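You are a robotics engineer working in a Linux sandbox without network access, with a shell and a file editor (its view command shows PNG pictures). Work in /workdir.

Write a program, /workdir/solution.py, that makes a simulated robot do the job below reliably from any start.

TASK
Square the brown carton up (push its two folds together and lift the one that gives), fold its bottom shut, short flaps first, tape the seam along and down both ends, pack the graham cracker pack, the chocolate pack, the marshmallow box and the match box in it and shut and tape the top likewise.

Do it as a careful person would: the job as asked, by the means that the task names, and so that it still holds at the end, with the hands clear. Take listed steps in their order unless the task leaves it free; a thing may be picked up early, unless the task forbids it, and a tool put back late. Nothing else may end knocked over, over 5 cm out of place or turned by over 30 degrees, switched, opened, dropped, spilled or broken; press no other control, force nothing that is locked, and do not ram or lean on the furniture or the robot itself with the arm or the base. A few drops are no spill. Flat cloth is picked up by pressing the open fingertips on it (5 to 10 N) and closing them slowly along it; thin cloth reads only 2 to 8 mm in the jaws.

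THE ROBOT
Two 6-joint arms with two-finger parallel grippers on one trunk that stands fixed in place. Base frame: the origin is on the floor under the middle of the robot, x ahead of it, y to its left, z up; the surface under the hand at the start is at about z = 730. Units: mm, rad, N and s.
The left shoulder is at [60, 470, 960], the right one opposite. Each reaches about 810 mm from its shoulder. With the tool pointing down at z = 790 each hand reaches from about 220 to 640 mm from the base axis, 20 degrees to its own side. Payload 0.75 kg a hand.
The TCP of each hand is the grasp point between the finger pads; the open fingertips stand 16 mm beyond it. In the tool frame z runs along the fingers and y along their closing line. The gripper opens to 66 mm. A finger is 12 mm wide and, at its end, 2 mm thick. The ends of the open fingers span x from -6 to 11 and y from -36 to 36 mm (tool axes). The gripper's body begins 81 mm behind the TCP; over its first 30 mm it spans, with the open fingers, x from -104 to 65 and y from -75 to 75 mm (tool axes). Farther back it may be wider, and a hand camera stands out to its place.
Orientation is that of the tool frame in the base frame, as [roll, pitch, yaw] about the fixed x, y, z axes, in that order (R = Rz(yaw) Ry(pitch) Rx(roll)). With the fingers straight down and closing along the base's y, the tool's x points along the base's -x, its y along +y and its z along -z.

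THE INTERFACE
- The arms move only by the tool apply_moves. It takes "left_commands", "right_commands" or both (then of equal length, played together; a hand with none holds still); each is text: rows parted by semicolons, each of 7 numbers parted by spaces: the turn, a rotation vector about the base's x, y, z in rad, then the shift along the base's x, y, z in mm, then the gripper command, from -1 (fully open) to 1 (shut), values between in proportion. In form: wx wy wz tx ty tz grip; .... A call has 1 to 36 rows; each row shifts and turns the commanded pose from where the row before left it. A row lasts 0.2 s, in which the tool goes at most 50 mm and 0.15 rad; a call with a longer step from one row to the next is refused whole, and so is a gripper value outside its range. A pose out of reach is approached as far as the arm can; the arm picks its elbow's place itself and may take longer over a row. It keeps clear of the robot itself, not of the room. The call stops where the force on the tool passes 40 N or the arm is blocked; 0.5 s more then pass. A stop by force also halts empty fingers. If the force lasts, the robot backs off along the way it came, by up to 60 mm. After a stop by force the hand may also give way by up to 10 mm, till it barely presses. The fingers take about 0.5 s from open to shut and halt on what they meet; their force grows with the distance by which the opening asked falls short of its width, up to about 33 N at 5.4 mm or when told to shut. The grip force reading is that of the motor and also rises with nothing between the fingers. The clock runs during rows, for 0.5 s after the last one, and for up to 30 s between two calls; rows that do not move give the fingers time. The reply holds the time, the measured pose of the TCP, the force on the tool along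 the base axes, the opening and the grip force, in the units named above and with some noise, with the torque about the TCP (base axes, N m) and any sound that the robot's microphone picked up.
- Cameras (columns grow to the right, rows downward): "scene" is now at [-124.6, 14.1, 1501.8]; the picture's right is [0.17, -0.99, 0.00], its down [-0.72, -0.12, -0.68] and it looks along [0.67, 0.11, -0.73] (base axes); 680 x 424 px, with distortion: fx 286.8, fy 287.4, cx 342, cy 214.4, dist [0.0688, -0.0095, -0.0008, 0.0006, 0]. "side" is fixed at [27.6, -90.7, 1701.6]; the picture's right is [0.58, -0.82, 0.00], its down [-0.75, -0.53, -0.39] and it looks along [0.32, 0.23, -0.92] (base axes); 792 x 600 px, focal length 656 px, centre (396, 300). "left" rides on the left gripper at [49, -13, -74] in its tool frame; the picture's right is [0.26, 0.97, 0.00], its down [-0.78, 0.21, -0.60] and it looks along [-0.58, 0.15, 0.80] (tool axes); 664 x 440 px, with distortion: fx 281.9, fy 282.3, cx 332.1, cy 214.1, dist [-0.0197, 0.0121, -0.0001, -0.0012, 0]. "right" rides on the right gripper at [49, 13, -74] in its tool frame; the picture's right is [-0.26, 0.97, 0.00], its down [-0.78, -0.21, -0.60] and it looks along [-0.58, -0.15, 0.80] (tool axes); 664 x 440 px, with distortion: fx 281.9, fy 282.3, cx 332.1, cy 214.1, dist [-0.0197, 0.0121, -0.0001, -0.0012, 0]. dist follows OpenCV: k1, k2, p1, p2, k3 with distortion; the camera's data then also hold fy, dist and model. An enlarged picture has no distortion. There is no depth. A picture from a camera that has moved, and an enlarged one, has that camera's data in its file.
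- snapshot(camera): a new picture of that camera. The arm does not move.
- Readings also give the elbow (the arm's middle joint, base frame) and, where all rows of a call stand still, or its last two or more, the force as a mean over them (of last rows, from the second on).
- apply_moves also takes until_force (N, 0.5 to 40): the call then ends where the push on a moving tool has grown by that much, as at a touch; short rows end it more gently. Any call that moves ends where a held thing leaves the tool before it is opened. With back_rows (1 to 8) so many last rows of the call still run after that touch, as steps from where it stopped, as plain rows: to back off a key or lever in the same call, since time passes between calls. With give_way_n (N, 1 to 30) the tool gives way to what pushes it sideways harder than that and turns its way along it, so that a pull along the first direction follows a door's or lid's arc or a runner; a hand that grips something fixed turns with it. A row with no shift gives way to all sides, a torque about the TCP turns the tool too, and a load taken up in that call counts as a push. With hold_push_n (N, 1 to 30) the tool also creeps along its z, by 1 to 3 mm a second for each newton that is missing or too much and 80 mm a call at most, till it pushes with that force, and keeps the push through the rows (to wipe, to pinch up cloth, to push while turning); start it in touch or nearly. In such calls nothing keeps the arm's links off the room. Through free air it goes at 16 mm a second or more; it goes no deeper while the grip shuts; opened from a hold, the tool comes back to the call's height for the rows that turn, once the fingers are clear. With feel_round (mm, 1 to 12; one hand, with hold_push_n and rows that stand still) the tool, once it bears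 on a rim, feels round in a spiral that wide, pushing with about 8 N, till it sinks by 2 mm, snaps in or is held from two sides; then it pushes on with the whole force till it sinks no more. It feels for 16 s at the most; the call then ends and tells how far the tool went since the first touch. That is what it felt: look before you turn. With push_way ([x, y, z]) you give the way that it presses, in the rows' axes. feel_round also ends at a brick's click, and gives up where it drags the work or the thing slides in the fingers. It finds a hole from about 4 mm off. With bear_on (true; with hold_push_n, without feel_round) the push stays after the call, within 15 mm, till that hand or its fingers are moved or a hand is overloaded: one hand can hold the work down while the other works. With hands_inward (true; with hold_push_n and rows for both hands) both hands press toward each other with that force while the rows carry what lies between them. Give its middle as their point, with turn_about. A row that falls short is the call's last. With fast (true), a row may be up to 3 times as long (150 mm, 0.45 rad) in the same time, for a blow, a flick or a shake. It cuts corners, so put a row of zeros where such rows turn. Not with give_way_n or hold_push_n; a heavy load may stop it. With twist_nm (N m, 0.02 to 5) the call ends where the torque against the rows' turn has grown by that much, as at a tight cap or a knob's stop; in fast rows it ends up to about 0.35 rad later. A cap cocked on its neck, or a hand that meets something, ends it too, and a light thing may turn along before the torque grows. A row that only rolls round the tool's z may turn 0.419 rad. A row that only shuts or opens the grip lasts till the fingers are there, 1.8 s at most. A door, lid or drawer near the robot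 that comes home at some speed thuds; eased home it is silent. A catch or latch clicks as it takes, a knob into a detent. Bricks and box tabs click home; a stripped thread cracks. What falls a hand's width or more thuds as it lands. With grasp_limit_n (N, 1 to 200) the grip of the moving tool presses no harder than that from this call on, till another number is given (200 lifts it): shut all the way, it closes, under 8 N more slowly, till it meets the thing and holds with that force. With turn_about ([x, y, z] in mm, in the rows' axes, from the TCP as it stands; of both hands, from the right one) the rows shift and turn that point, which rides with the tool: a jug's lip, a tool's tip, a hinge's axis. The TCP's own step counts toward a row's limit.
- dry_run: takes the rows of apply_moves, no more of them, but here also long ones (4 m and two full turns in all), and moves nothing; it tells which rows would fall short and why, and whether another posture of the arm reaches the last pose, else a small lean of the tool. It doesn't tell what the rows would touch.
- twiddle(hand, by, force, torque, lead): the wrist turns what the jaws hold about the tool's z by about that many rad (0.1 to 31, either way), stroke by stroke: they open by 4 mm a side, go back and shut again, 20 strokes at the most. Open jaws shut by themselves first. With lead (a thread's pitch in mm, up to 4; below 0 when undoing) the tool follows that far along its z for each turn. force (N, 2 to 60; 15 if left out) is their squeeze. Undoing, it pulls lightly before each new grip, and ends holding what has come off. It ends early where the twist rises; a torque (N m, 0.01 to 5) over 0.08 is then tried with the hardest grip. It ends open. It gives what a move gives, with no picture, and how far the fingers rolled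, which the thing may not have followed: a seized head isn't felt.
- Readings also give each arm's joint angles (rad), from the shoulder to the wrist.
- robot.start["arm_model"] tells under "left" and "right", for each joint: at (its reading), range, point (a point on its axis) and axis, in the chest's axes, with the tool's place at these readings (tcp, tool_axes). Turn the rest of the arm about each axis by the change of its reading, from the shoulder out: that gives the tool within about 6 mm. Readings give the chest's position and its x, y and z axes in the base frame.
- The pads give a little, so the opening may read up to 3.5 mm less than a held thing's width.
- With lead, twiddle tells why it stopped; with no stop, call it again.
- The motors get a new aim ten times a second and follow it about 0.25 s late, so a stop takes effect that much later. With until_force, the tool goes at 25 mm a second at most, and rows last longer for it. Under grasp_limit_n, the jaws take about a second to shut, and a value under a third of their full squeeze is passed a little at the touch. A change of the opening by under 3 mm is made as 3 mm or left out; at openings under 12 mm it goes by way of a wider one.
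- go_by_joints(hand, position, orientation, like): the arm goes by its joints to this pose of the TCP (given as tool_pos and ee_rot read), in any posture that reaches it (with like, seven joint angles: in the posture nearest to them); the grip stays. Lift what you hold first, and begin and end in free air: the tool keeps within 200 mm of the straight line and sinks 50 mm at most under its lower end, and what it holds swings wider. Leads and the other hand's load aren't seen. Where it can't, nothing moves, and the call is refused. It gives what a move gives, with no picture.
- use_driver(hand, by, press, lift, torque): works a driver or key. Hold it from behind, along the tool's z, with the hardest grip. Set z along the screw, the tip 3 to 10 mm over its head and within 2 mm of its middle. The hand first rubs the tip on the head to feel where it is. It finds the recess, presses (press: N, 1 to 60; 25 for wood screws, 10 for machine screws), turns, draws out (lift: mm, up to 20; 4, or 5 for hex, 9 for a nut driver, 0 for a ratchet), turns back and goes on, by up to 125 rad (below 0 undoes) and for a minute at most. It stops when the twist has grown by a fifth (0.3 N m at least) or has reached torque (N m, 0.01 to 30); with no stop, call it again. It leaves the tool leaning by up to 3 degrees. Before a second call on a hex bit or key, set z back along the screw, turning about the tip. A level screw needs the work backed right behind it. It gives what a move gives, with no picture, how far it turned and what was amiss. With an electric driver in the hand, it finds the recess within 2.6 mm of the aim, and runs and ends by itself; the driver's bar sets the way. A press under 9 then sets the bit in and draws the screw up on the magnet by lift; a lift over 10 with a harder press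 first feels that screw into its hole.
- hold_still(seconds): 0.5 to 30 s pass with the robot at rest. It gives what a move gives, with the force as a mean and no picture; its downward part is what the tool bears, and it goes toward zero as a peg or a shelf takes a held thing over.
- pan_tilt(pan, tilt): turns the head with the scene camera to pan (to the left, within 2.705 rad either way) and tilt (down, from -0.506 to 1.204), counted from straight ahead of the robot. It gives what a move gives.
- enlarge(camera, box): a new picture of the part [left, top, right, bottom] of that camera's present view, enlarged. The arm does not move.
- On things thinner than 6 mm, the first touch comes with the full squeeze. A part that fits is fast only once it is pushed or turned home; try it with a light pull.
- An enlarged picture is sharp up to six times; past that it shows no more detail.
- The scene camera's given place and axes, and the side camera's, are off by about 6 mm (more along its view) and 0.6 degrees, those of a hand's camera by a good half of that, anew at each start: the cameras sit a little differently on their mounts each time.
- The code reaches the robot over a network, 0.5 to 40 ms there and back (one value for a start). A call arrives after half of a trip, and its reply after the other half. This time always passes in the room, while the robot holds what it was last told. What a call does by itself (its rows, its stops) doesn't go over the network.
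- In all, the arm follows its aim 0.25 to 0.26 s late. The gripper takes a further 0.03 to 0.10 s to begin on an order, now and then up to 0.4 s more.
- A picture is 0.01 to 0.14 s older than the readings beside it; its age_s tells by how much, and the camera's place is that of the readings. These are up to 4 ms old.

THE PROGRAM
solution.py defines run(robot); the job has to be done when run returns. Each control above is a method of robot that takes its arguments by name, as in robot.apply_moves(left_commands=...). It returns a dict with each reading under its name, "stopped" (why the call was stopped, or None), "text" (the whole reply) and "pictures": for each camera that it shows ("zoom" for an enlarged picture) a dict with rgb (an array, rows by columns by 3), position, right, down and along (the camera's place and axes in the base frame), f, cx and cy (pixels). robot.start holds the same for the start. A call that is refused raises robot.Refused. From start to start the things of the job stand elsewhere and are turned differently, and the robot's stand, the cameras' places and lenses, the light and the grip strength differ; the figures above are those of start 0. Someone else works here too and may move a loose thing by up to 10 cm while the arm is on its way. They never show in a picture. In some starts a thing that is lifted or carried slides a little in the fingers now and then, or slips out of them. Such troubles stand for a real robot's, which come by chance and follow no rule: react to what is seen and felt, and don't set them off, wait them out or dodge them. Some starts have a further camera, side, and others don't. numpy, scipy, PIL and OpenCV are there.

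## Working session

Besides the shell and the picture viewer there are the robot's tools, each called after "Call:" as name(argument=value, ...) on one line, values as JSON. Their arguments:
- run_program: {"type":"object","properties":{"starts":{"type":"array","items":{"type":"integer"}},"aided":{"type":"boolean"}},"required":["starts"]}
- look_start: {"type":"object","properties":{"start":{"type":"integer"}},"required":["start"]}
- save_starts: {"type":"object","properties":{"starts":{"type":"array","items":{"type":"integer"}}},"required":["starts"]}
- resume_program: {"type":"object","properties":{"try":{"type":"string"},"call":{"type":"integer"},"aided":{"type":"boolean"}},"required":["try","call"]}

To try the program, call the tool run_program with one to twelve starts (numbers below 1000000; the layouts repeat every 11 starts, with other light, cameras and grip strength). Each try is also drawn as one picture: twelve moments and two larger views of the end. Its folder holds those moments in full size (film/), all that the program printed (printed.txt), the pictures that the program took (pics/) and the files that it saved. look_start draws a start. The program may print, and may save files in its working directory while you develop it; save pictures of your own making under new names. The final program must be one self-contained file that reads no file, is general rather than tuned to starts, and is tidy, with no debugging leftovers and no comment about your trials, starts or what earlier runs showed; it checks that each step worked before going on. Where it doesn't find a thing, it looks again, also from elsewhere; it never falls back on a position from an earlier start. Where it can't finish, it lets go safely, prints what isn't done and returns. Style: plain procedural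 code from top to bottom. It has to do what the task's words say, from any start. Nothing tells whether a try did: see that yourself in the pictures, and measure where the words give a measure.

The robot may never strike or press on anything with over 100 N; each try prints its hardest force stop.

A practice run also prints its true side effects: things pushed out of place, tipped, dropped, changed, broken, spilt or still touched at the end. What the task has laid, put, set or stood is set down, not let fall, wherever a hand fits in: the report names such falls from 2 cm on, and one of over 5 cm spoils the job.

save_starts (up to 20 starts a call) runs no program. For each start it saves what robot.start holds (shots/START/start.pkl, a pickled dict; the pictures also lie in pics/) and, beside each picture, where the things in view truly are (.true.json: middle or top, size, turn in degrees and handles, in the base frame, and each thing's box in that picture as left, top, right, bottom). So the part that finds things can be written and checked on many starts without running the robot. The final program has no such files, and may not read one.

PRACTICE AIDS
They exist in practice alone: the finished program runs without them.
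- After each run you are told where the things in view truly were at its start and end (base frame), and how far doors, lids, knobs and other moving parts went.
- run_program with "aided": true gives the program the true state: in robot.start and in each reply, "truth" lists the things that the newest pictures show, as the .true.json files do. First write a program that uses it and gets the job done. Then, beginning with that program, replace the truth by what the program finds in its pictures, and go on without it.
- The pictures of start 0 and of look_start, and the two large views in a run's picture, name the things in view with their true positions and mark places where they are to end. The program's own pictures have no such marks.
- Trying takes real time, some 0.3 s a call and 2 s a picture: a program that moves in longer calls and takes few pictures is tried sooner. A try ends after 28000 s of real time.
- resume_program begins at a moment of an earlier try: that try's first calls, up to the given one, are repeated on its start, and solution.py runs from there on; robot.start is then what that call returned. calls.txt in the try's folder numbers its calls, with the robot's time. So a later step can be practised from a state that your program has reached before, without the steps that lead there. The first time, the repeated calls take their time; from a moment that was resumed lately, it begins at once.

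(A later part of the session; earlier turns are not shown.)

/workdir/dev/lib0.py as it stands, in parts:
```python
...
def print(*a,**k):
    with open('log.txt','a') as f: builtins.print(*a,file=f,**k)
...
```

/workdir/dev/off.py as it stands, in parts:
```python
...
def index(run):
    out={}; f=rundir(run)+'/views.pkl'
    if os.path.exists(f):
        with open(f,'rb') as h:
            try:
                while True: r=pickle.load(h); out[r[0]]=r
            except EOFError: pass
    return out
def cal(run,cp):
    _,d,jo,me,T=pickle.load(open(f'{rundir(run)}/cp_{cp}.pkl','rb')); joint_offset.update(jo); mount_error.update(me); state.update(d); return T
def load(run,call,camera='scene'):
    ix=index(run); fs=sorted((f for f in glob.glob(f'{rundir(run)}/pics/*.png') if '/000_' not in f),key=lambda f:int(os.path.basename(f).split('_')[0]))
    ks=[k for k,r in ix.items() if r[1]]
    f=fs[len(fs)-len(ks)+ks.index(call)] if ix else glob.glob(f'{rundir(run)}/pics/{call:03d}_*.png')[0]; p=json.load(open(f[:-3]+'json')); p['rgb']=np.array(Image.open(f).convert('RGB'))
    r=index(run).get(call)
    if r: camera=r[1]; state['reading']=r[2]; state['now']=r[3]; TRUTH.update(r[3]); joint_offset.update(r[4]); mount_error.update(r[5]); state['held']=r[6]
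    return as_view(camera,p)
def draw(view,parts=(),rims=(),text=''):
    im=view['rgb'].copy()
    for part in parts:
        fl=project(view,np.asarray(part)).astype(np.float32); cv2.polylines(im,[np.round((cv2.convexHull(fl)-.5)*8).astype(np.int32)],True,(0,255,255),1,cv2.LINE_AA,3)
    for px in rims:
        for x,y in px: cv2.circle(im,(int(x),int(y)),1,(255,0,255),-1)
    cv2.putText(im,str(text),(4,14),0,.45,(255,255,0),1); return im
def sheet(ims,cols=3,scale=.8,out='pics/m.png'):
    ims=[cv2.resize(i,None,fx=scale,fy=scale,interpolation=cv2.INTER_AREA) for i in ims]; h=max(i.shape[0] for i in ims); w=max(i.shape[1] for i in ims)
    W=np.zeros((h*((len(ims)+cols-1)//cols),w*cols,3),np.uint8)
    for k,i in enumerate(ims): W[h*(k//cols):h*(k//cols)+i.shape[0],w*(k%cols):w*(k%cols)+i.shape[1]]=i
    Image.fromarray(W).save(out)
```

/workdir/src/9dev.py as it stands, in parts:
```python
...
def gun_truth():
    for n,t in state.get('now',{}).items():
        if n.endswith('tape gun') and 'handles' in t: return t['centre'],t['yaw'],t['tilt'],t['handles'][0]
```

```bash
cd /workdir; for s in 0 1 3 4 5; do echo "=== $s"; sed -n '/== DROP/,$p' runs/110_start$s/log.txt | grep -vE "locate|took|before drop|   gun |^   T |unreach" | awk '/fit/{c++; if(c%2==1) next} {print}' | sed -E 's/ < .*//; s/fit \[[^]]*\]/fit/; s/  +/ /g; s/\.0\b//g' | cut -c1-170; done
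```

```text
=== 0
== DROP call 82 t 156.8
DROP at row 20 of 34 True
 REST ([555, -515, 757], 151, 176, [627, -576, 751]) call 133
== BACK call 133 t 233.8
 TROUBLE Trouble('the tape gun is not in sight') find_gun:834
 fit [ 533.7 -482.9 757.6 151.2 -1. 179.6] ([555, -515, 757], 151, 176, [627, -576, 751]) call 150
 pinch [ 663.7 -583.6 736.6] tool [ 22.7 -12.5 -96.6]
 pinched r tip[ 664.9 -586. 735.3] err[ 1.2 -2.5 -1.3] F[-5. 1. 1.] gap22.3 thud
 hangs r tip[ 453.3 -437.6 1049.4] err[ 3.3 2.4 -5.6] F[-6. -0. -7.] gap21.6
 TROUBLE Trouble('the tape gun does not come down') need:126
 BACK [ 501.1 -420.5 -39.3] call 218 t 356.1
== DROP() call 218 t 356.1
DROP at row 7 of 34 True
 REST ([475, -348, 759], -33, 0, [388, -311, 759]) call 255
== BACK() call 255 t 403.5
 BACK [ 505.1 -422.1 -39.3] call 280 t 430.4
== DROP(*[]) call 280 t 430.4
DROP at row 31 of 34 True
 REST None call 307
== BACK(*[]) call 307 t 475.7
 TROUBLE Trouble('the tape gun is not in sight') find_gun:834
 fit [ 643.1 -278.1 784.3 202.3 -23.4 -90.3] ([668, -275, 780], -159, 90, [755, -241, 764]) call 324
 slide [-130.3 -109.2 0. ] [ 0.4 0.4 -0.8]
 on it r tip[ 644. -274. 839.1] err[-1.3 2.2 1.3] F[-0. -2. 7.] gap0 thud
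 TROUBLE Trouble('the tape gun is not in sight') find_gun:834
 fit [ 648.4 -273.6 788.5 -158.6 -22.6 -91. ] ([675, -273, 780], -161, 90, [764, -242, 764]) call 367
 slide [-130.2 -109.3 0. ] [ 0.4 0.4 -0.8]
 on it r tip[ 651. -274.3 837.6] err[ 0.4 -2.7 3.1] F[-6. -2. 7.] gap0
 TROUBLE Trouble('the tape gun is not in sight') find_gun:834
 fit [ 659.1 -272.6 791.2 196.1 -24.4 -89.9] ([688, -271, 779], -165, 90, [778, -247, 762]) call 415
 slide [-132.7 -106.2 0. ] [ 0.4 0.4 -0.8]
 on it r tip[ 662.2 -269.3 837.4] err[0.8 1.5 3.2] F[-1. -1. 9.] gap0
 TROUBLE Trouble('the tape gun is not in sight') find_gun:834
 fit [ 657.8 -271.7 787.7 -175.9 -24.8 -89. ] ([689, -278, 779], -175, 90, [782, -271, 762]) call 465
 slide [-132.1 -107. 0. ] [ 0.4 0.4 -0.8]
 on it r tip[ 661.9 -271.7 837.6] err[ 1.8 -1.9 3.9] F[ 0. -0. 6.] gap0
 TROUBLE Trouble('the tape gun is not in sight') find_gun:834
 fit [ 661.3 -273.8 788.9 181.1 -24.7 -89.5] ([689, -283, 779], -180, 90, [783, -283, 762]) call 510
 slide [-133.6 -105.1 0. ] [ 0.5 0.4 -0.8]
 on it r tip[ 665.4 -270.6 837.6] err[1.8 1.3 8.7] F[-3. -2. 8.] gap0
 TROUBLE Trouble('the tape gun is not in sight') find_gun:834
 fit [ 671.2 -275.4 790.3 -176. -24.5 -89.8] ([703, -284, 779], -178, 90, [796, -280, 762]) call 561
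 slide [-136.4 -101.5 0. ] [ 0.5 0.3 -0.8]
 on it r tip[ 674.3 -276.2 837.6] err[ 0.7 -2.6 2.8] F[-1. -0. 6.] gap0
 TROUBLE Trouble('the tape gun is not in sight') find_gun:834
FAILED Trouble('the tape gun cannot be got back') bring_gun:1503
=== 1
== DROP call 83 t 154.2
DROP at row 28 of 34 True
 REST None call 148
== BACK call 148 t 242.5
 TROUBLE Trouble('the tape gun is not in sight') find_gun:834
 fit [ 616.3 -311.8 786. -194.8 -22. -90.1] ([652, -320, 779], 164, 90, [742, -345, 762]) call 165
 slide [-134.6 -103.8 0. ] [ 0.5 0.4 -0.8]
 on it r tip[ 622.8 -311.4 839.6] err[ 4.1 -1.4 6.1] F[-3. -0. 9.] gap0 thud
 TROUBLE Trouble('the tape gun is not in sight') find_gun:834
 fit [ 602.2 -320.7 787.5 164.2 -23.6 -89.3] ([637, -332, 779], 164, 90, [726, -359, 762]) call 212
 slide [-133.8 -104.9 0. ] [ 0.5 0.4 -0.8]
 on it r tip[ 605.2 -318.3 839.6] err[0.6 0.5 4.7] F[-4. -2. 7.] gap0
 TROUBLE Trouble('the tape gun is not in sight') find_gun:834
 fit [ 595.7 -325. 787.5 -195.6 -22.9 -91. ] ([633, -336, 779], 164, 90, [723, -361, 762]) call 259
 slide [-133.5 -105.3 0. ] [ 0.5 0.4 -0.8]
 on it r tip[ 600.6 -325.3 839.7] err[ 2.5 -2.2 3.2] F[-1. -1. 7.] gap0
 TROUBLE Trouble('the tape gun is not in sight') find_gun:834
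 fit [ 591.8 -329.8 789. 164.9 -23.2 -90.2] ([630, -339, 779], 165, 90, [720, -363, 762]) call 305
 slide [-134.2 -104.3 0. ] [ 0.5 0.4 -0.8]
 on it r tip[ 595.3 -329.7 839.6] err[ 1.1 -1.8 6.1] F[-2. -0. 7.] gap0
 TROUBLE Trouble('the tape gun is not in sight') find_gun:834
 fit [ 587.7 -337.3 787.5 -193.1 -23.4 -89.3] ([622, -344, 779], 166, 90, [713, -367, 762]) call 351
 slide [-136.3 -101.6 0. ] [ 0.5 0.3 -0.8]
 on it r tip[ 592.3 -337.5 839.8] err[ 2.2 -2.1 6.3] F[-4. -1. 9.] gap0
 TROUBLE Trouble('the tape gun is not in sight') find_gun:834
 fit [ 580.9 -340.9 787.8 165.7 -23. -89.2] ([615, -350, 779], 167, 90, [706, -371, 762]) call 399
 slide [-135.6 -102.6 0. ] [ 0.5 0.3 -0.8]
 on it r tip[ 586.7 -337.7 839.9] err[3.4 1.4 7.6] F[-5. -2. 10.] gap0
 TROUBLE Trouble('the tape gun is not in sight') find_gun:834
FAILED Trouble('the tape gun cannot be got back') bring_gun:1503
=== 3
== DROP call 85 t 147.4
DROP at row 32 of 34 True
 REST ([597, -397, 757], -176, 176, [691, -407, 751]) call 135
== BACK call 135 t 223.6
 TROUBLE Trouble('the tape gun is not in sight') find_gun:834
 fit [ 550.2 -395.6 755.1 -175.9 -1.9 177.7] ([597, -397, 757], -176, 176, [691, -407, 751]) call 152
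 slide [-155.5 -68.8 0. ] [ 0.5 0.2 -0.8]
 on it r tip[ 550.4 -392.8 788.6] err[-2.6 1.7 -1.5] F[-3. 0. 6.] gap0 thud
 TROUBLE Trouble('a pose is out of reach') need:126
 TROUBLE Trouble('the tape gun is not in sight') find_gun:834
 fit [ 532.2 -411.5 753.6 -173.5 1.1 179.1] ([579, -407, 759], -175, 180, [674, -416, 759]) call 186
 pinch [ 696.5 -418.5 738.4] tool [ 49.7 5.7 -86.6]
 pinched r tip[ 698.6 -416.2 740.8] err[2.1 2.2 2.4] F[-6. 0. 3.] gap21.8
 hangs r tip[ 448.9 -444.2 1048.9] err[-1.1 -4.2 -6.1] F[-6. 1. -8.] gap21.8
 TROUBLE Trouble('the tape gun does not come down') need:126
 BACK [ 509.6 -422.7 -39.2] call 251 t 398.8
== DROP() call 251 t 398.8
DROP at row 8 of 34 True
 REST ([451, -357, 759], -22, 0, [358, -338, 759]) call 278
== BACK() call 278 t 438.1
 BACK [ 511.4 -424.6 -39.7] call 304 t 464.8
== DROP(*[]) call 304 t 464.8
DROP at row 1 of 34 True
 REST ([513, -443, 759], -27, 0, [422, -416, 759]) call 333
== BACK(*[]) call 333 t 504.6
 BACK [ 512.6 -423.7 -40.2] call 360 t 532.5
== end call 360 t 532.5
=== 4
== DROP call 79 t 148.8
DROP at row 24 of 34 True
 REST ([573, -477, 758], -167, 174, [668, -472, 751]) call 127
== BACK call 127 t 224.4
 TROUBLE Trouble('the tape gun is not in sight') find_gun:834
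 STOP stopped in row 18 (right hand): the arm was blocked; the commanded pose is now the measured one [[-0.74, 0.67, 1.08, 0.89, 1.92, 0.79]]
 TROUBLE Trouble('the right hand was stopped on its way') need:126
 STOP stopped in row 4 (right hand): the arm was blocked; the commanded pose is now the measured one [[-0.73, 0.67, 1.03, 0.9, 1.96, 0.84]]
 TROUBLE Trouble('the tape gun is not in sight') find_gun:834
 fit [ 543. -490.3 758.1 -167.8 -0.8 178.9] ([581, -488, 757], -169, 176, [676, -487, 751]) call 160
 slide [-149.3 81.4 0. ] [ 0.5 -0.3 -0.8]
 on it r tip[ 553.6 -496.1 788.2] err[ 4. -1.8 6.1] F[-3. 1. 8.] gap0 thud
 TROUBLE Trouble('the tape gun is not in sight') find_gun:834
 fit [ 545.5 -498.2 759.6 188.4 0.5 181.1] ([585, -500, 759], -172, 180, [680, -503, 759]) call 197
 pinch [ 713.7 -499.5 742.9] tool [ 49.3 8.5 -86.6]
 pinched r tip[ 717.1 -496.6 746.1] err[3.4 2.9 3.2] F[-3. 0. 2.] gap22
 hangs r tip[ 450.9 -442.3 1051. ] err[ 0.9 -2.3 -4. ] F[-6. 0. -6.] gap21.7
 TROUBLE Trouble('the tape gun does not come down') need:126
 BACK [ 508.6 -421.5 -38.7] call 275 t 445.5
== DROP() call 275 t 445.5
DROP at row 30 of 34 True
 REST ([547, -400, 757], -157, 176, [640, -380, 751]) call 308
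== BACK() call 308 t 494.2
 TROUBLE Trouble('the tape gun is not in sight') find_gun:834
 fit [ 514. -408.4 756.2 203.2 -1.8 178.2] ([547, -400, 757], -157, 176, [640, -380, 751]) call 319
 pinch [ 674.8 -368.5 736. ] tool [ 23.9 10. -96.6]
 pinched r tip[ 677.6 -368.4 737. ] err[2.8 0.1 1. ] F[-3. -0. 2.] gap22 thud
 hangs r tip[ 450.5 -440.8 1051.3] err[ 0.5 -0.8 -3.7] F[-4. 0. -7.] gap21.7
 TROUBLE Trouble('the tape gun does not come down') need:126
 BACK [ 510. -420.4 -38.1] call 398 t 618.4
== DROP(*[]) call 398 t 618.4
DROP at row 4 of 34 True
 REST ([493, -422, 759], -20, 0, [400, -406, 759]) call 427
== BACK(*[]) call 427 t 658.9
 BACK [ 510.6 -422.1 -39.1] call 459 t 690.7
== end call 459 t 690.7
=== 5
== DROP call 78 t 145.4
DROP at row 27 of 34 True
 REST ([578, -396, 757], 160, 176, [660, -444, 751]) call 132
== BACK call 132 t 225.8
 TROUBLE Trouble('the tape gun is not in sight') find_gun:834
 fit [ 540.4 -390.1 754. 158. -5.2 182.2] ([577, -406, 758], 159, 174, [658, -456, 751]) call 149
 pinch [ 681.1 -474.3 736. ] tool [ 24. -9.7 -96.6]
 pinched r tip[ 682.9 -474.2 736. ] err[ 1.8 0.1 -0. ] F[-7. -1. 1.] gap22.6 thud, thud
 hangs r tip[ 448.7 -441.1 1049.8] err[-1.3 -1.1 -5.2] F[-4. 0. -7.] gap21.8
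 TROUBLE Trouble('the tape gun does not come down') need:126
 TROUBLE Trouble('a thing is not where it was') need:126
 fit [ 517.5 -317. 761. 82.5 0.5 -0.2] ([528, -351, 761], 83, 6, [533, -446, 763]) call 218
 pinch [ 521.5 -481.4 744.4] tool [ 0. 0. -100.]
 pinched r tip[ 520.8 -482.3 742.3] err[-0.7 -0.9 -2.1] F[ 1. -0. 2.] gap22.6
 hangs r tip[ 451.1 -440.7 1047.6] err[ 1.1 -0.7 -7.4] F[ 7. 0. -3.] gap21.8
 TROUBLE Trouble('the tape gun does not come down') need:126
 BACK [ 515. -417.9 -39.3] call 285 t 442.7
== DROP() call 285 t 442.7
DROP at row 4 of 34 True
 REST ([483, -406, 759], -41, 0, [402, -357, 759]) call 315
== BACK() call 315 t 483.4
 BACK [ 515.2 -418.7 -40.1] call 347 t 514.1
== DROP(*[]) call 347 t 514.1
DROP at row 14 of 34 True
 REST ([406, -258, 765], -43, 2, [326, -207, 768]) call 383
== BACK(*[]) call 383 t 562
 BACK [ 505.9 -413.1 -40.3] call 413 t 596.3
== end call 413 t 596.3
```

```bash
cd /workdir; for s in 6 7 8 9 10; do echo "=== $s"; sed -n '/== DROP/,$p' runs/110_start$s/log.txt | grep -vE "locate|took|before drop|   gun |^   T |unreach|not in sight|^==|on it" | awk '/fit/{c++; if(c%2==1) next} {print}' | sed -E 's/ < .*//; s/fit \[[^]]*\] \[[^]]*\]/fit/; s/  +/ /g; s/\.0\b//g' | cut -c1-130; done
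cat > /tmp/v5.py <<'E'
exec(open('/workdir/dev/off.py').read())
ims=[]
for r,c in (('110_start0',150),('110_start4',197),('110_start5',149),('110_start5',218)):
    ix=index(r); ks=[k for k,x in ix.items() if x[1] and k>c][:3]; cal(r,'DROP')
    for k in ks: ims.append(draw(load(r,k),text=f'{r} {k} {gun_truth()}'))
sheet(ims,3,.7)
E
python3 -W ignore /tmp/v5.py
```

```text
=== 6
DROP at row 25 of 34 True
 REST None call 144
 fit ([597, -362, 779], 134, 90, [662, -429, 762]) call 161
 slide [-128.1 -111.7 0. ] [ 0.4 0.4 -0.8]
 STOP stopped in row 1 (right hand): the force on the tool passed its limit at 42 N (the readings are from after the stop); the co
 STOP stopped in row 1 (right hand): the force on the tool passed its limit at 41 N (the readings are from after the stop); the co
 STOP stopped in row 1 (right hand): the force on the tool passed its limit at 42 N (the readings are from after the stop); the co
 TROUBLE Trouble('a thing is not where it was') need:126
 fit ([591, -366, 779], 137, 90, [660, -430, 762]) call 228
 slide [-128. -111.9 0. ] [ 0.4 0.4 -0.8]
 fit ([551, -403, 757], 140, 174, [611, -477, 751]) call 276
 pinch [ 640.3 -491.6 736. ] tool [ 19.8 -16.7 -96.6]
 pinched r tip[ 640.3 -490.7 735.2] err[ 0. 0.9 -0.8] F[-5. -0. 2.] gap23
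 hangs r tip[ 450.8 -440.9 1052.8] err[ 0.8 -0.9 -2.2] F[-6. 0. -7.] gap21.8
 stood r tip[ 511.2 -372.6 977.6] err[4.7 1.6 8.6] F[-1. -3. 16.] gap21.8
 laid r tip[ 417.7 -555.2 788.2] err[3.8 0.3 4.4] F[-4. 4. 1.] gap21.8
 BACK [ 508.7 -424.1 -38.9] call 346 t 531
DROP at row 2 of 34 True
 REST ([505, -440, 759], -35, 0, [419, -401, 759]) call 381
 BACK [ 508. -439.8 -34.6] call 382 t 575.2
DROP at row 17 of 35 True
 REST None call 415
 TROUBLE Trouble('a pose is out of reach') need:126
 fit ([546, -84, 766], -117, 12, [573, 7, 763]) call 430
 slide [ 43.6 -164.3 0. ] [-0.2 0.8 -0.6]
 TROUBLE Trouble('a pose is out of reach') need:126
 fit ([555, -120, 764], -106, 11, [564, -26, 765]) call 469
 slide [ 29.8 -167.4 0. ] [-0.1 0.6 -0.8]
 TROUBLE Trouble('a pose is out of reach') need:126
 fit ([566, -169, 762], -102, 8, [568, -73, 764]) call 506
 slide [ -76.5 -151.8 0. ] [ 0.2 0.4 -0.9]
 TROUBLE Trouble('a pose is out of reach') need:126
 fit ([565, -178, 762], -106, 8, [574, -83, 765]) call 539
 slide [ -77.6 -151.3 0. ] [ 0.2 0.4 -0.9]
 TROUBLE Trouble('a pose is out of reach') need:126
 fit ([565, -178, 762], -106, 8, [574, -84, 765]) call 569
 slide [ -77.3 -151.4 0. ] [ 0.2 0.4 -0.9]
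 BACK [ 500.7 -426.3 -36.3] call 628 t 960.5
=== 7
DROP at row 28 of 34 True
 REST None call 154
 fit ([619, -339, 779], 173, 90, [711, -351, 762]) call 171
 slide [-134.1 -104.5 0. ] [ 0.5 0.4 -0.8]
 fit ([619, -339, 779], 173, 90, [712, -351, 762]) call 212
 slide [-133.9 -104.8 0. ] [ 0.5 0.4 -0.8]
 fit ([630, -341, 779], 176, 90, [724, -348, 762]) call 263
 slide [-138.2 -99. 0. ] [ 0.5 0.3 -0.8]
 fit ([628, -345, 779], 175, 90, [721, -352, 762]) call 312
 slide [-140.1 -96.3 0. ] [ 0.5 0.3 -0.8]
 fit ([627, -346, 779], 174, 90, [720, -356, 762]) call 354
 slide [-139.8 -96.7 0. ] [ 0.5 0.3 -0.8]
 fit ([626, -347, 779], 173, 90, [718, -359, 762]) call 403
 slide [-139.3 -97.4 0. ] [ 0.5 0.3 -0.8]
FAILED Trouble('the tape gun cannot be got back') bring_gun:1503
=== 8
DROP at row 28 of 34 True
 REST None call 155
 fit ([611, -411, 757], 178, 176, [703, -431, 751]) call 172
 slide [-162.3 -50.7 0. ] [ 0.5 0.2 -0.8]
 TROUBLE Trouble('a pose is out of reach') need:126
 fit ([592, -418, 759], 179, 180, [686, -436, 759]) call 211
 slide [-162.6 -49.5 0. ] [ 0.5 0.2 -0.8]
 fit ([598, -432, 757], 179, 175, [691, -451, 751]) call 245
 slide [-166.9 -32.3 0. ] [ 0.6 0.1 -0.8]
 fit ([595, -426, 757], -165, 176, [689, -420, 751]) call 281
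 slide [-168.8 -20. 0. ] [ 0.6 0.1 -0.8]
 TROUBLE Trouble('a pose is out of reach') need:126
 fit ([579, -430, 759], -166, 180, [674, -424, 759]) call 320
 pinch [ 702.7 -413.6 738.9] tool [ 48.5 12.2 -86.6]
 pinched r tip[ 706.7 -414.1 743.6] err[ 4. -0.5 4.7] F[-2. -0. 2.] gap22.2
 hangs r tip[ 450.9 -438.7 1050.5] err[ 0.9 1.3 -4.5] F[-6. -0. -7.] gap21.8
 TROUBLE Trouble('the tape gun does not come down') need:126
 BACK [ 505.1 -420. -39.8] call 404 t 627
DROP at row 2 of 34 True
 REST ([516, -435, 759], -43, 0, [436, -384, 759]) call 440
 BACK [ 514.4 -433. -43.2] call 441 t 672.4
DROP at row 14 of 35 True
 REST ([434, -279, 759], -47, 0, [358, -224, 759]) call 475
 BACK [ 508.1 -420.8 -38.9] call 507 t 754
=== 9
DROP at row 12 of 34 True
 REST ([419, -311, 759], -23, 1, [327, -290, 759]) call 139
 BACK [ 510.5 -420.5 -40.2] call 165 t 262
DROP at row 18 of 34 True
 REST None call 193
 fit ([640, -261, 808], -133, 90, [691, -205, 864]) call 210
 slide [-125. -115.3 0. ] [ 0.4 0.4 -0.8]
 fit ([613, -288, 817], -132, 90, [646, -252, 898]) call 261
 pinch [ 661.4 -231.6 904.1] tool [ 33.1 37.5 -86.6]
 pinched r tip[ 660.6 -232. 904.2] err[-0.7 -0.4 0.1] F[-6. -2. 0.] gap34
 hangs r tip[ 449. -438.7 1051. ] err[-1. 1.3 -4. ] F[-6. -1. -8.] gap33.8
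 TROUBLE Trouble('the tape gun does not come down') need:126
 fit ([460, -331, 779], -14, 90, [370, -309, 762]) call 317
 pinch [ 345.4 -301.3 736. ] tool [ 25. -6.6 -96.6]
 pinched r tip[ 345.8 -298. 736.6] err[0.4 3.3 0.6] F[-2. -2. 4.] gap34
 hangs r tip[ 450. -437.6 1049.4] err[-0. 2.4 -5.6] F[ 8. 0. -1.] gap33.8
 TROUBLE Trouble('the tape gun does not come down') need:126
 fit ([488, -320, 781], -23, 90, [401, -284, 768]) call 371
 slide [ -99.2 -138. 0. ] [ 0.3 0.5 -0.8]
 BACK [ 509.3 -419.9 -39.6] call 427 t 641
DROP at row 1 of 34 True
 REST ([505, -443, 759], -33, 0, [417, -406, 759]) call 462
 BACK [ 507.2 -440.6 -33.2] call 463 t 685
=== 10
DROP at row 5 of 34 True
 REST ([477, -390, 759], -19, 0, [383, -375, 759]) call 142
 BACK [ 511.1 -417.3 -39.5] call 173 t 260.4
DROP at row 20 of 34 True
 REST None call 198
 fit ([658, -262, 794], -165, 90, [748, -238, 815]) call 215
 slide [-118.8 -121.6 0. ] [ 0.4 0.4 -0.8]
 fit ([660, -239, 791], -153, 90, [744, -196, 804]) call 263
 slide [-116.8 -123.5 0. ] [ 0.4 0.4 -0.8]
 fit ([660, -241, 791], -153, 90, [744, -199, 802]) call 310
 slide [-117.4 -122.9 0. ] [ 0.4 0.4 -0.8]
 fit ([661, -227, 779], -133, 90, [725, -158, 762]) call 357
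 slide [-120.3 -120.1 0. ] [ 0.4 0.4 -0.8]
 fit ([667, -217, 779], -130, 90, [727, -145, 762]) call 400
 slide [-118.4 -122. 0. ] [ 0.4 0.4 -0.8]
 fit ([672, -203, 779], -125, 90, [726, -126, 762]) call 441
 slide [-118.5 -121.9 0. ] [ 0.4 0.4 -0.8]
FAILED Trouble('the tape gun cannot be got back') bring_gun:1503
```

View /workdir/pics/m.png

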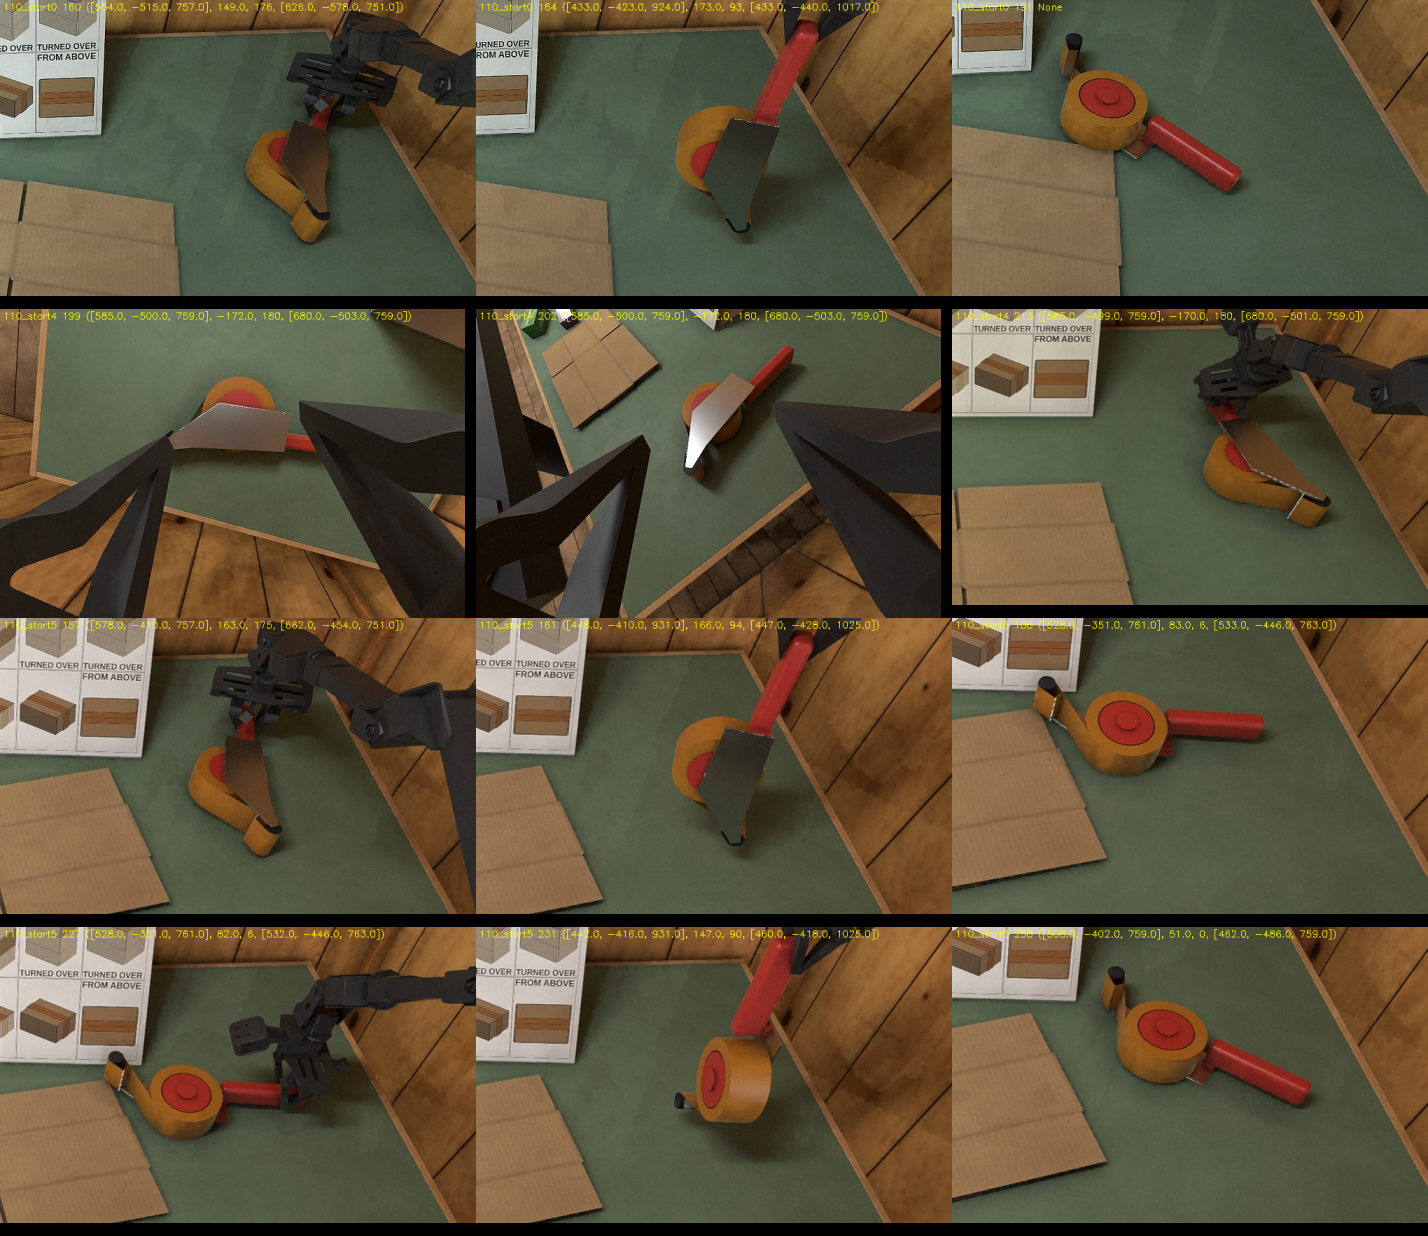

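```bash
cd /workdir; grep -B8 -A4 "STOP" runs/110_start6/log.txt | cut -c1-330 | sed -E 's/the force on the tool passed its limit//; s/\(the readings.*measured one//' | head -24; echo; grep -B3 -A3 STOP runs/110_start4/log.txt | cut -c1-200; grep -B3 "out of reach" runs/110_start3/log.txt runs/110_start8/log.txt -h| cut -c1-160; grep -n "blocked" -B2 -A2 runs/110_start4/calls.txt | cut -c1-200 | head
```

```text
== BACK call 144 t 238.3
   TROUBLE Trouble('the tape gun is not in sight') find_gun:834 < shove_gun:889 < <lambda>:1494
   fit [6.2 6.4 9.4 9.2 6.4 7.3] [ 580.  -338.7  779.5 -222.8  -25.   -91. ] ([597.0, -362.0, 779.0], 134.0, 90, [662.0, -429.0, 762.0]) call 155
   fit [6.5 6.6 9.5 9.5 5.  8. ] [ 573.4 -332.4  787.5  134.2  -24.1  -90.7] ([597.0, -362.0, 779.0], 134.0, 90, [662.0, -429.0, 762.0]) call 161
   slide [-128.1 -111.7    0. ] [ 0.4  0.4 -0.8]
   on it r tip[ 575.7 -328.   837.7] err[0.  2.4 1.3] F[-0.  1.  7.] gap0.0 thud
   locate scene red [ 625.4 -399.3  -44.3] [2.5 2.1 3. ] 58 [20. 17.  0.]
   locate right red [ 606.9 -388.5  -45.7] [3.  3.9 7.5] 38 [ 0. 18.  0.]
   STOP stopped in row 1 (right hand):  at 42 N  [[0.19, 0.69, 1.24, 0.01, 1.17, 0.96]]
   locate right red [ 615.2 -384.8  -39.8] [1.9 3.3 6.7] 60 [ 0. 36.  0.]
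   STOP stopped in row 1 (right hand):  at 41 N  [[0.19, 0.69, 1.23, 0.0, 1.19, 0.97]]
   locate right red [ 613.5 -383.1  -40.8] [1.8 3.2 6.6] 59 [0. 2. 0.]
   STOP stopped in row 1 (right hand):  at 42 N  [[0.2, 0.69, 1.24, 0.01, 1.15, 0.96]]
   locate right red [ 617.5 -380.7  -45. ] [1.9 2.9 5.6] 59 [0. 0. 0.]
   TROUBLE Trouble('a thing is not where it was') need:126 < take:869 < shove_gun:892 < <lambda>:1494
   fit [6.6 6.8 9.7 9.6 6.7 7.7] [ 574.5 -348.   780.8  140.   -24.3  -93.3] ([591.0, -366.0, 779.0], 137.0, 90, [660.0, -430.0, 762.0]) call 222
   fit [6.7 6.8 9.7 9.7 6.5 8.2] [ 565.5 -339.   787.3  137.7  -23.7  -89.3] ([591.0, -366.0, 779.0], 137.0, 90, [660.0, -430.0, 762.0]) call 228

== BACK call 127 t 224.4
   TROUBLE Trouble('the tape gun is not in sight') find_gun:834 < shove_gun:889 < <lambda>:1494
   fit [6.  8.5 7.  7.2 4.5 5.4] [ 535.9 -480.8  759.3 -166.8   -1.8  177.4] ([574.0, -478.0, 757.0], -167.0, 176, [669.0, -474.0, 751.0]) call 138
   STOP stopped in row 18 (right hand): the arm was blocked; the commanded pose is now the measured one [[-0.74, 0.67, 1.08, 0.89, 1.92, 0.79]]
   TROUBLE Trouble('the right hand was stopped on its way') need:126 < travel:423 < view_from:724 < see_fallen_gun:1436 < retrieve_gun:1475
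   STOP stopped in row 4 (right hand): the arm was blocked; the commanded pose is now the measured one [[-0.73, 0.67, 1.03, 0.9, 1.96, 0.84]]
   TROUBLE Trouble('the tape gun is not in sight') find_gun:834 < shove_gun:889 < <lambda>:1494
   fit [6.  8.3 7.1 7.1 4.5 5.7] [ 543.  -490.3  758.1 -167.8   -0.8  178.9] ([581.0, -488.0, 757.0], -169.0, 176, [676.0, -487.0, 751.0]) call 160
   fit [4.6 6.3 4.4 4.1 2.4 3.5] [ 547.  -492.9  754.6 -167.3   -1.   179.4] ([584.0, -496.0, 758.0], -170.0, 174, [679.0, -496.0, 751.0]) call 166
   slide [-155.5  -68.8    0. ] [ 0.5  0.2 -0.8]
   on it r tip[ 550.4 -392.8  788.6] err[-2.6  1.7 -1.5] F[-3.  0.  6.] gap0.0 thud
   unreachable right [ 520.8 -408.7  790.1] [ 0.5  0.2 -0.8] [0.04, 0.42, 2.08, 1.18, 0.22, -3.06]
   TROUBLE Trouble('a pose is out of reach') need:126 < move:289 < go:294 < tow:947 < retrieve_gun:1485
--
   slide [-162.3  -50.7    0. ] [ 0.5  0.2 -0.8]
   on it r tip[ 576.9 -401.5  789.5] err[ 2.2 -0.5  3.4] F[-2. -0.  5.] gap0.0 thud
   unreachable right [ 485.2 -429.   786. ] [ 0.5  0.2 -0.9] [0.03, 0.35, 2.21, 1.24, 0.15, -3.04]
   TROUBLE Trouble('a pose is out of reach') need:126 < move:289 < go:294 < tow:947 < retrieve_gun:1485
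--
   slide [-168.8  -20.     0. ] [ 0.6  0.1 -0.8]
   on it r tip[ 560.6 -424.3  789.6] err[2.4 2.8 6. ] F[-5. -1. 11.] gap0.0
   unreachable right [ 500.  -434.1  783.5] [ 0.5  0.1 -0.8] [0.07, 0.38, 2.18, 1.41, 0.03, -3.02]
   TROUBLE Trouble('a pose is out of reach') need:126 < move:289 < go:294 < tow:947 < retrieve_gun:1485
```

```bash
cd /workdir; sed -n '/^def slide/,/^def has_slid/p' dev/src_108/5things.py; cat runs/10[5-8]_*/log.txt | grep "locate .* red" | python3 -c "
import sys,re,numpy as np
R={'scene':[],'right':[]}
for l in sys.stdin:
    m=re.search(r'locate (\w+) red \[(.*?)\] \[(.*?)\] (\d+) \[(.*?)\]',l); R[m[1]].append([max(map(float,m[3].split())),int(m[4]),*map(float,m[5].split())])
for k,v in R.items():
    v=np.array(v); print(k,len(v)); print(np.percentile(v,[0,1,5,50,95,99,100],axis=0).T.round(1))
"
```

```text
def slide(name, pose, view):
    """Press the shut fingertips on a pack that the jaws cannot get round, and draw it to where they can."""
    size = PACKS[name][1]

    def stroke(by, lean, flip):
        top = placed(size[2] * Z, pose) - 3 * unit(by)
        return [(p, frame(leaning(-unit(by), degrees), flip * by)) for p, degrees in ((top, lean), (top + by, min(lean, 28)))]

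    spots = [pose + far * turn(Z, heading) @ X for far in (30, 50, 80, 120, 170) for heading in range(0, 360, 30)]
    shifts = (spot - pose for spot in best_spots(view, pose, size, spots, 1) if fetching_grips(0.2 * pose + 0.8 * spot, size))
    strokes = (stroke(by, lean, flip) for by in shifts for lean in (35, 25, 45, 15, 53) for flip in (1, -1))
    start, end = next((ends for ends in strokes if in_reach(*(raised(at, height) for at in ends for height in (-12, 50)))), (None, None))
    need(start, 'there is no way to move the ' + name)
    note('   slide', end[0] - start[0], start[1][:, 2])
    jaws(left=0)
    travel('left', raised(start, 50))
    go('left', raised(start, 10))
    settle('left')
    if creep({'left': -Z}, 24, give=8, step=1.5, push=8):
        rep('   on it', 'left')
        go('left', raised(end, (aim('left')[0] - start[0])[2]), step=6)
    shift('left', 55 * Z)


def has_slid(name, grip):
scene 126
[[4.000e-01 4.000e-01 4.000e-01 5.000e-01 6.000e-01 7.000e-01 7.000e-01]
 [2.790e+02 2.930e+02 3.035e+02 3.890e+02 4.398e+02 4.552e+02 4.880e+02]
 [8.400e+01 8.400e+01 8.500e+01 9.300e+01 9.500e+01 9.500e+01 9.600e+01]
 [0.000e+00 0.000e+00 0.000e+00 1.000e+00 1.000e+00 2.000e+00 2.000e+00]
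 [0.000e+00 0.000e+00 0.000e+00 0.000e+00 0.000e+00 0.000e+00 0.000e+00]]
right 186
[[2.000e-01 2.000e-01 2.000e-01 3.000e-01 5.000e-01 6.000e-01 6.000e-01]
 [1.820e+02 2.088e+02 2.510e+02 3.795e+02 4.815e+02 4.980e+02 5.170e+02]
 [6.300e+01 6.400e+01 6.620e+01 8.000e+01 8.800e+01 9.000e+01 9.200e+01]
 [0.000e+00 0.000e+00 0.000e+00 1.000e+00 1.800e+00 3.000e+00 3.000e+00]
 [0.000e+00 0.000e+00 0.000e+00 0.000e+00 8.000e-01 2.300e+00 4.000e+00]]
```

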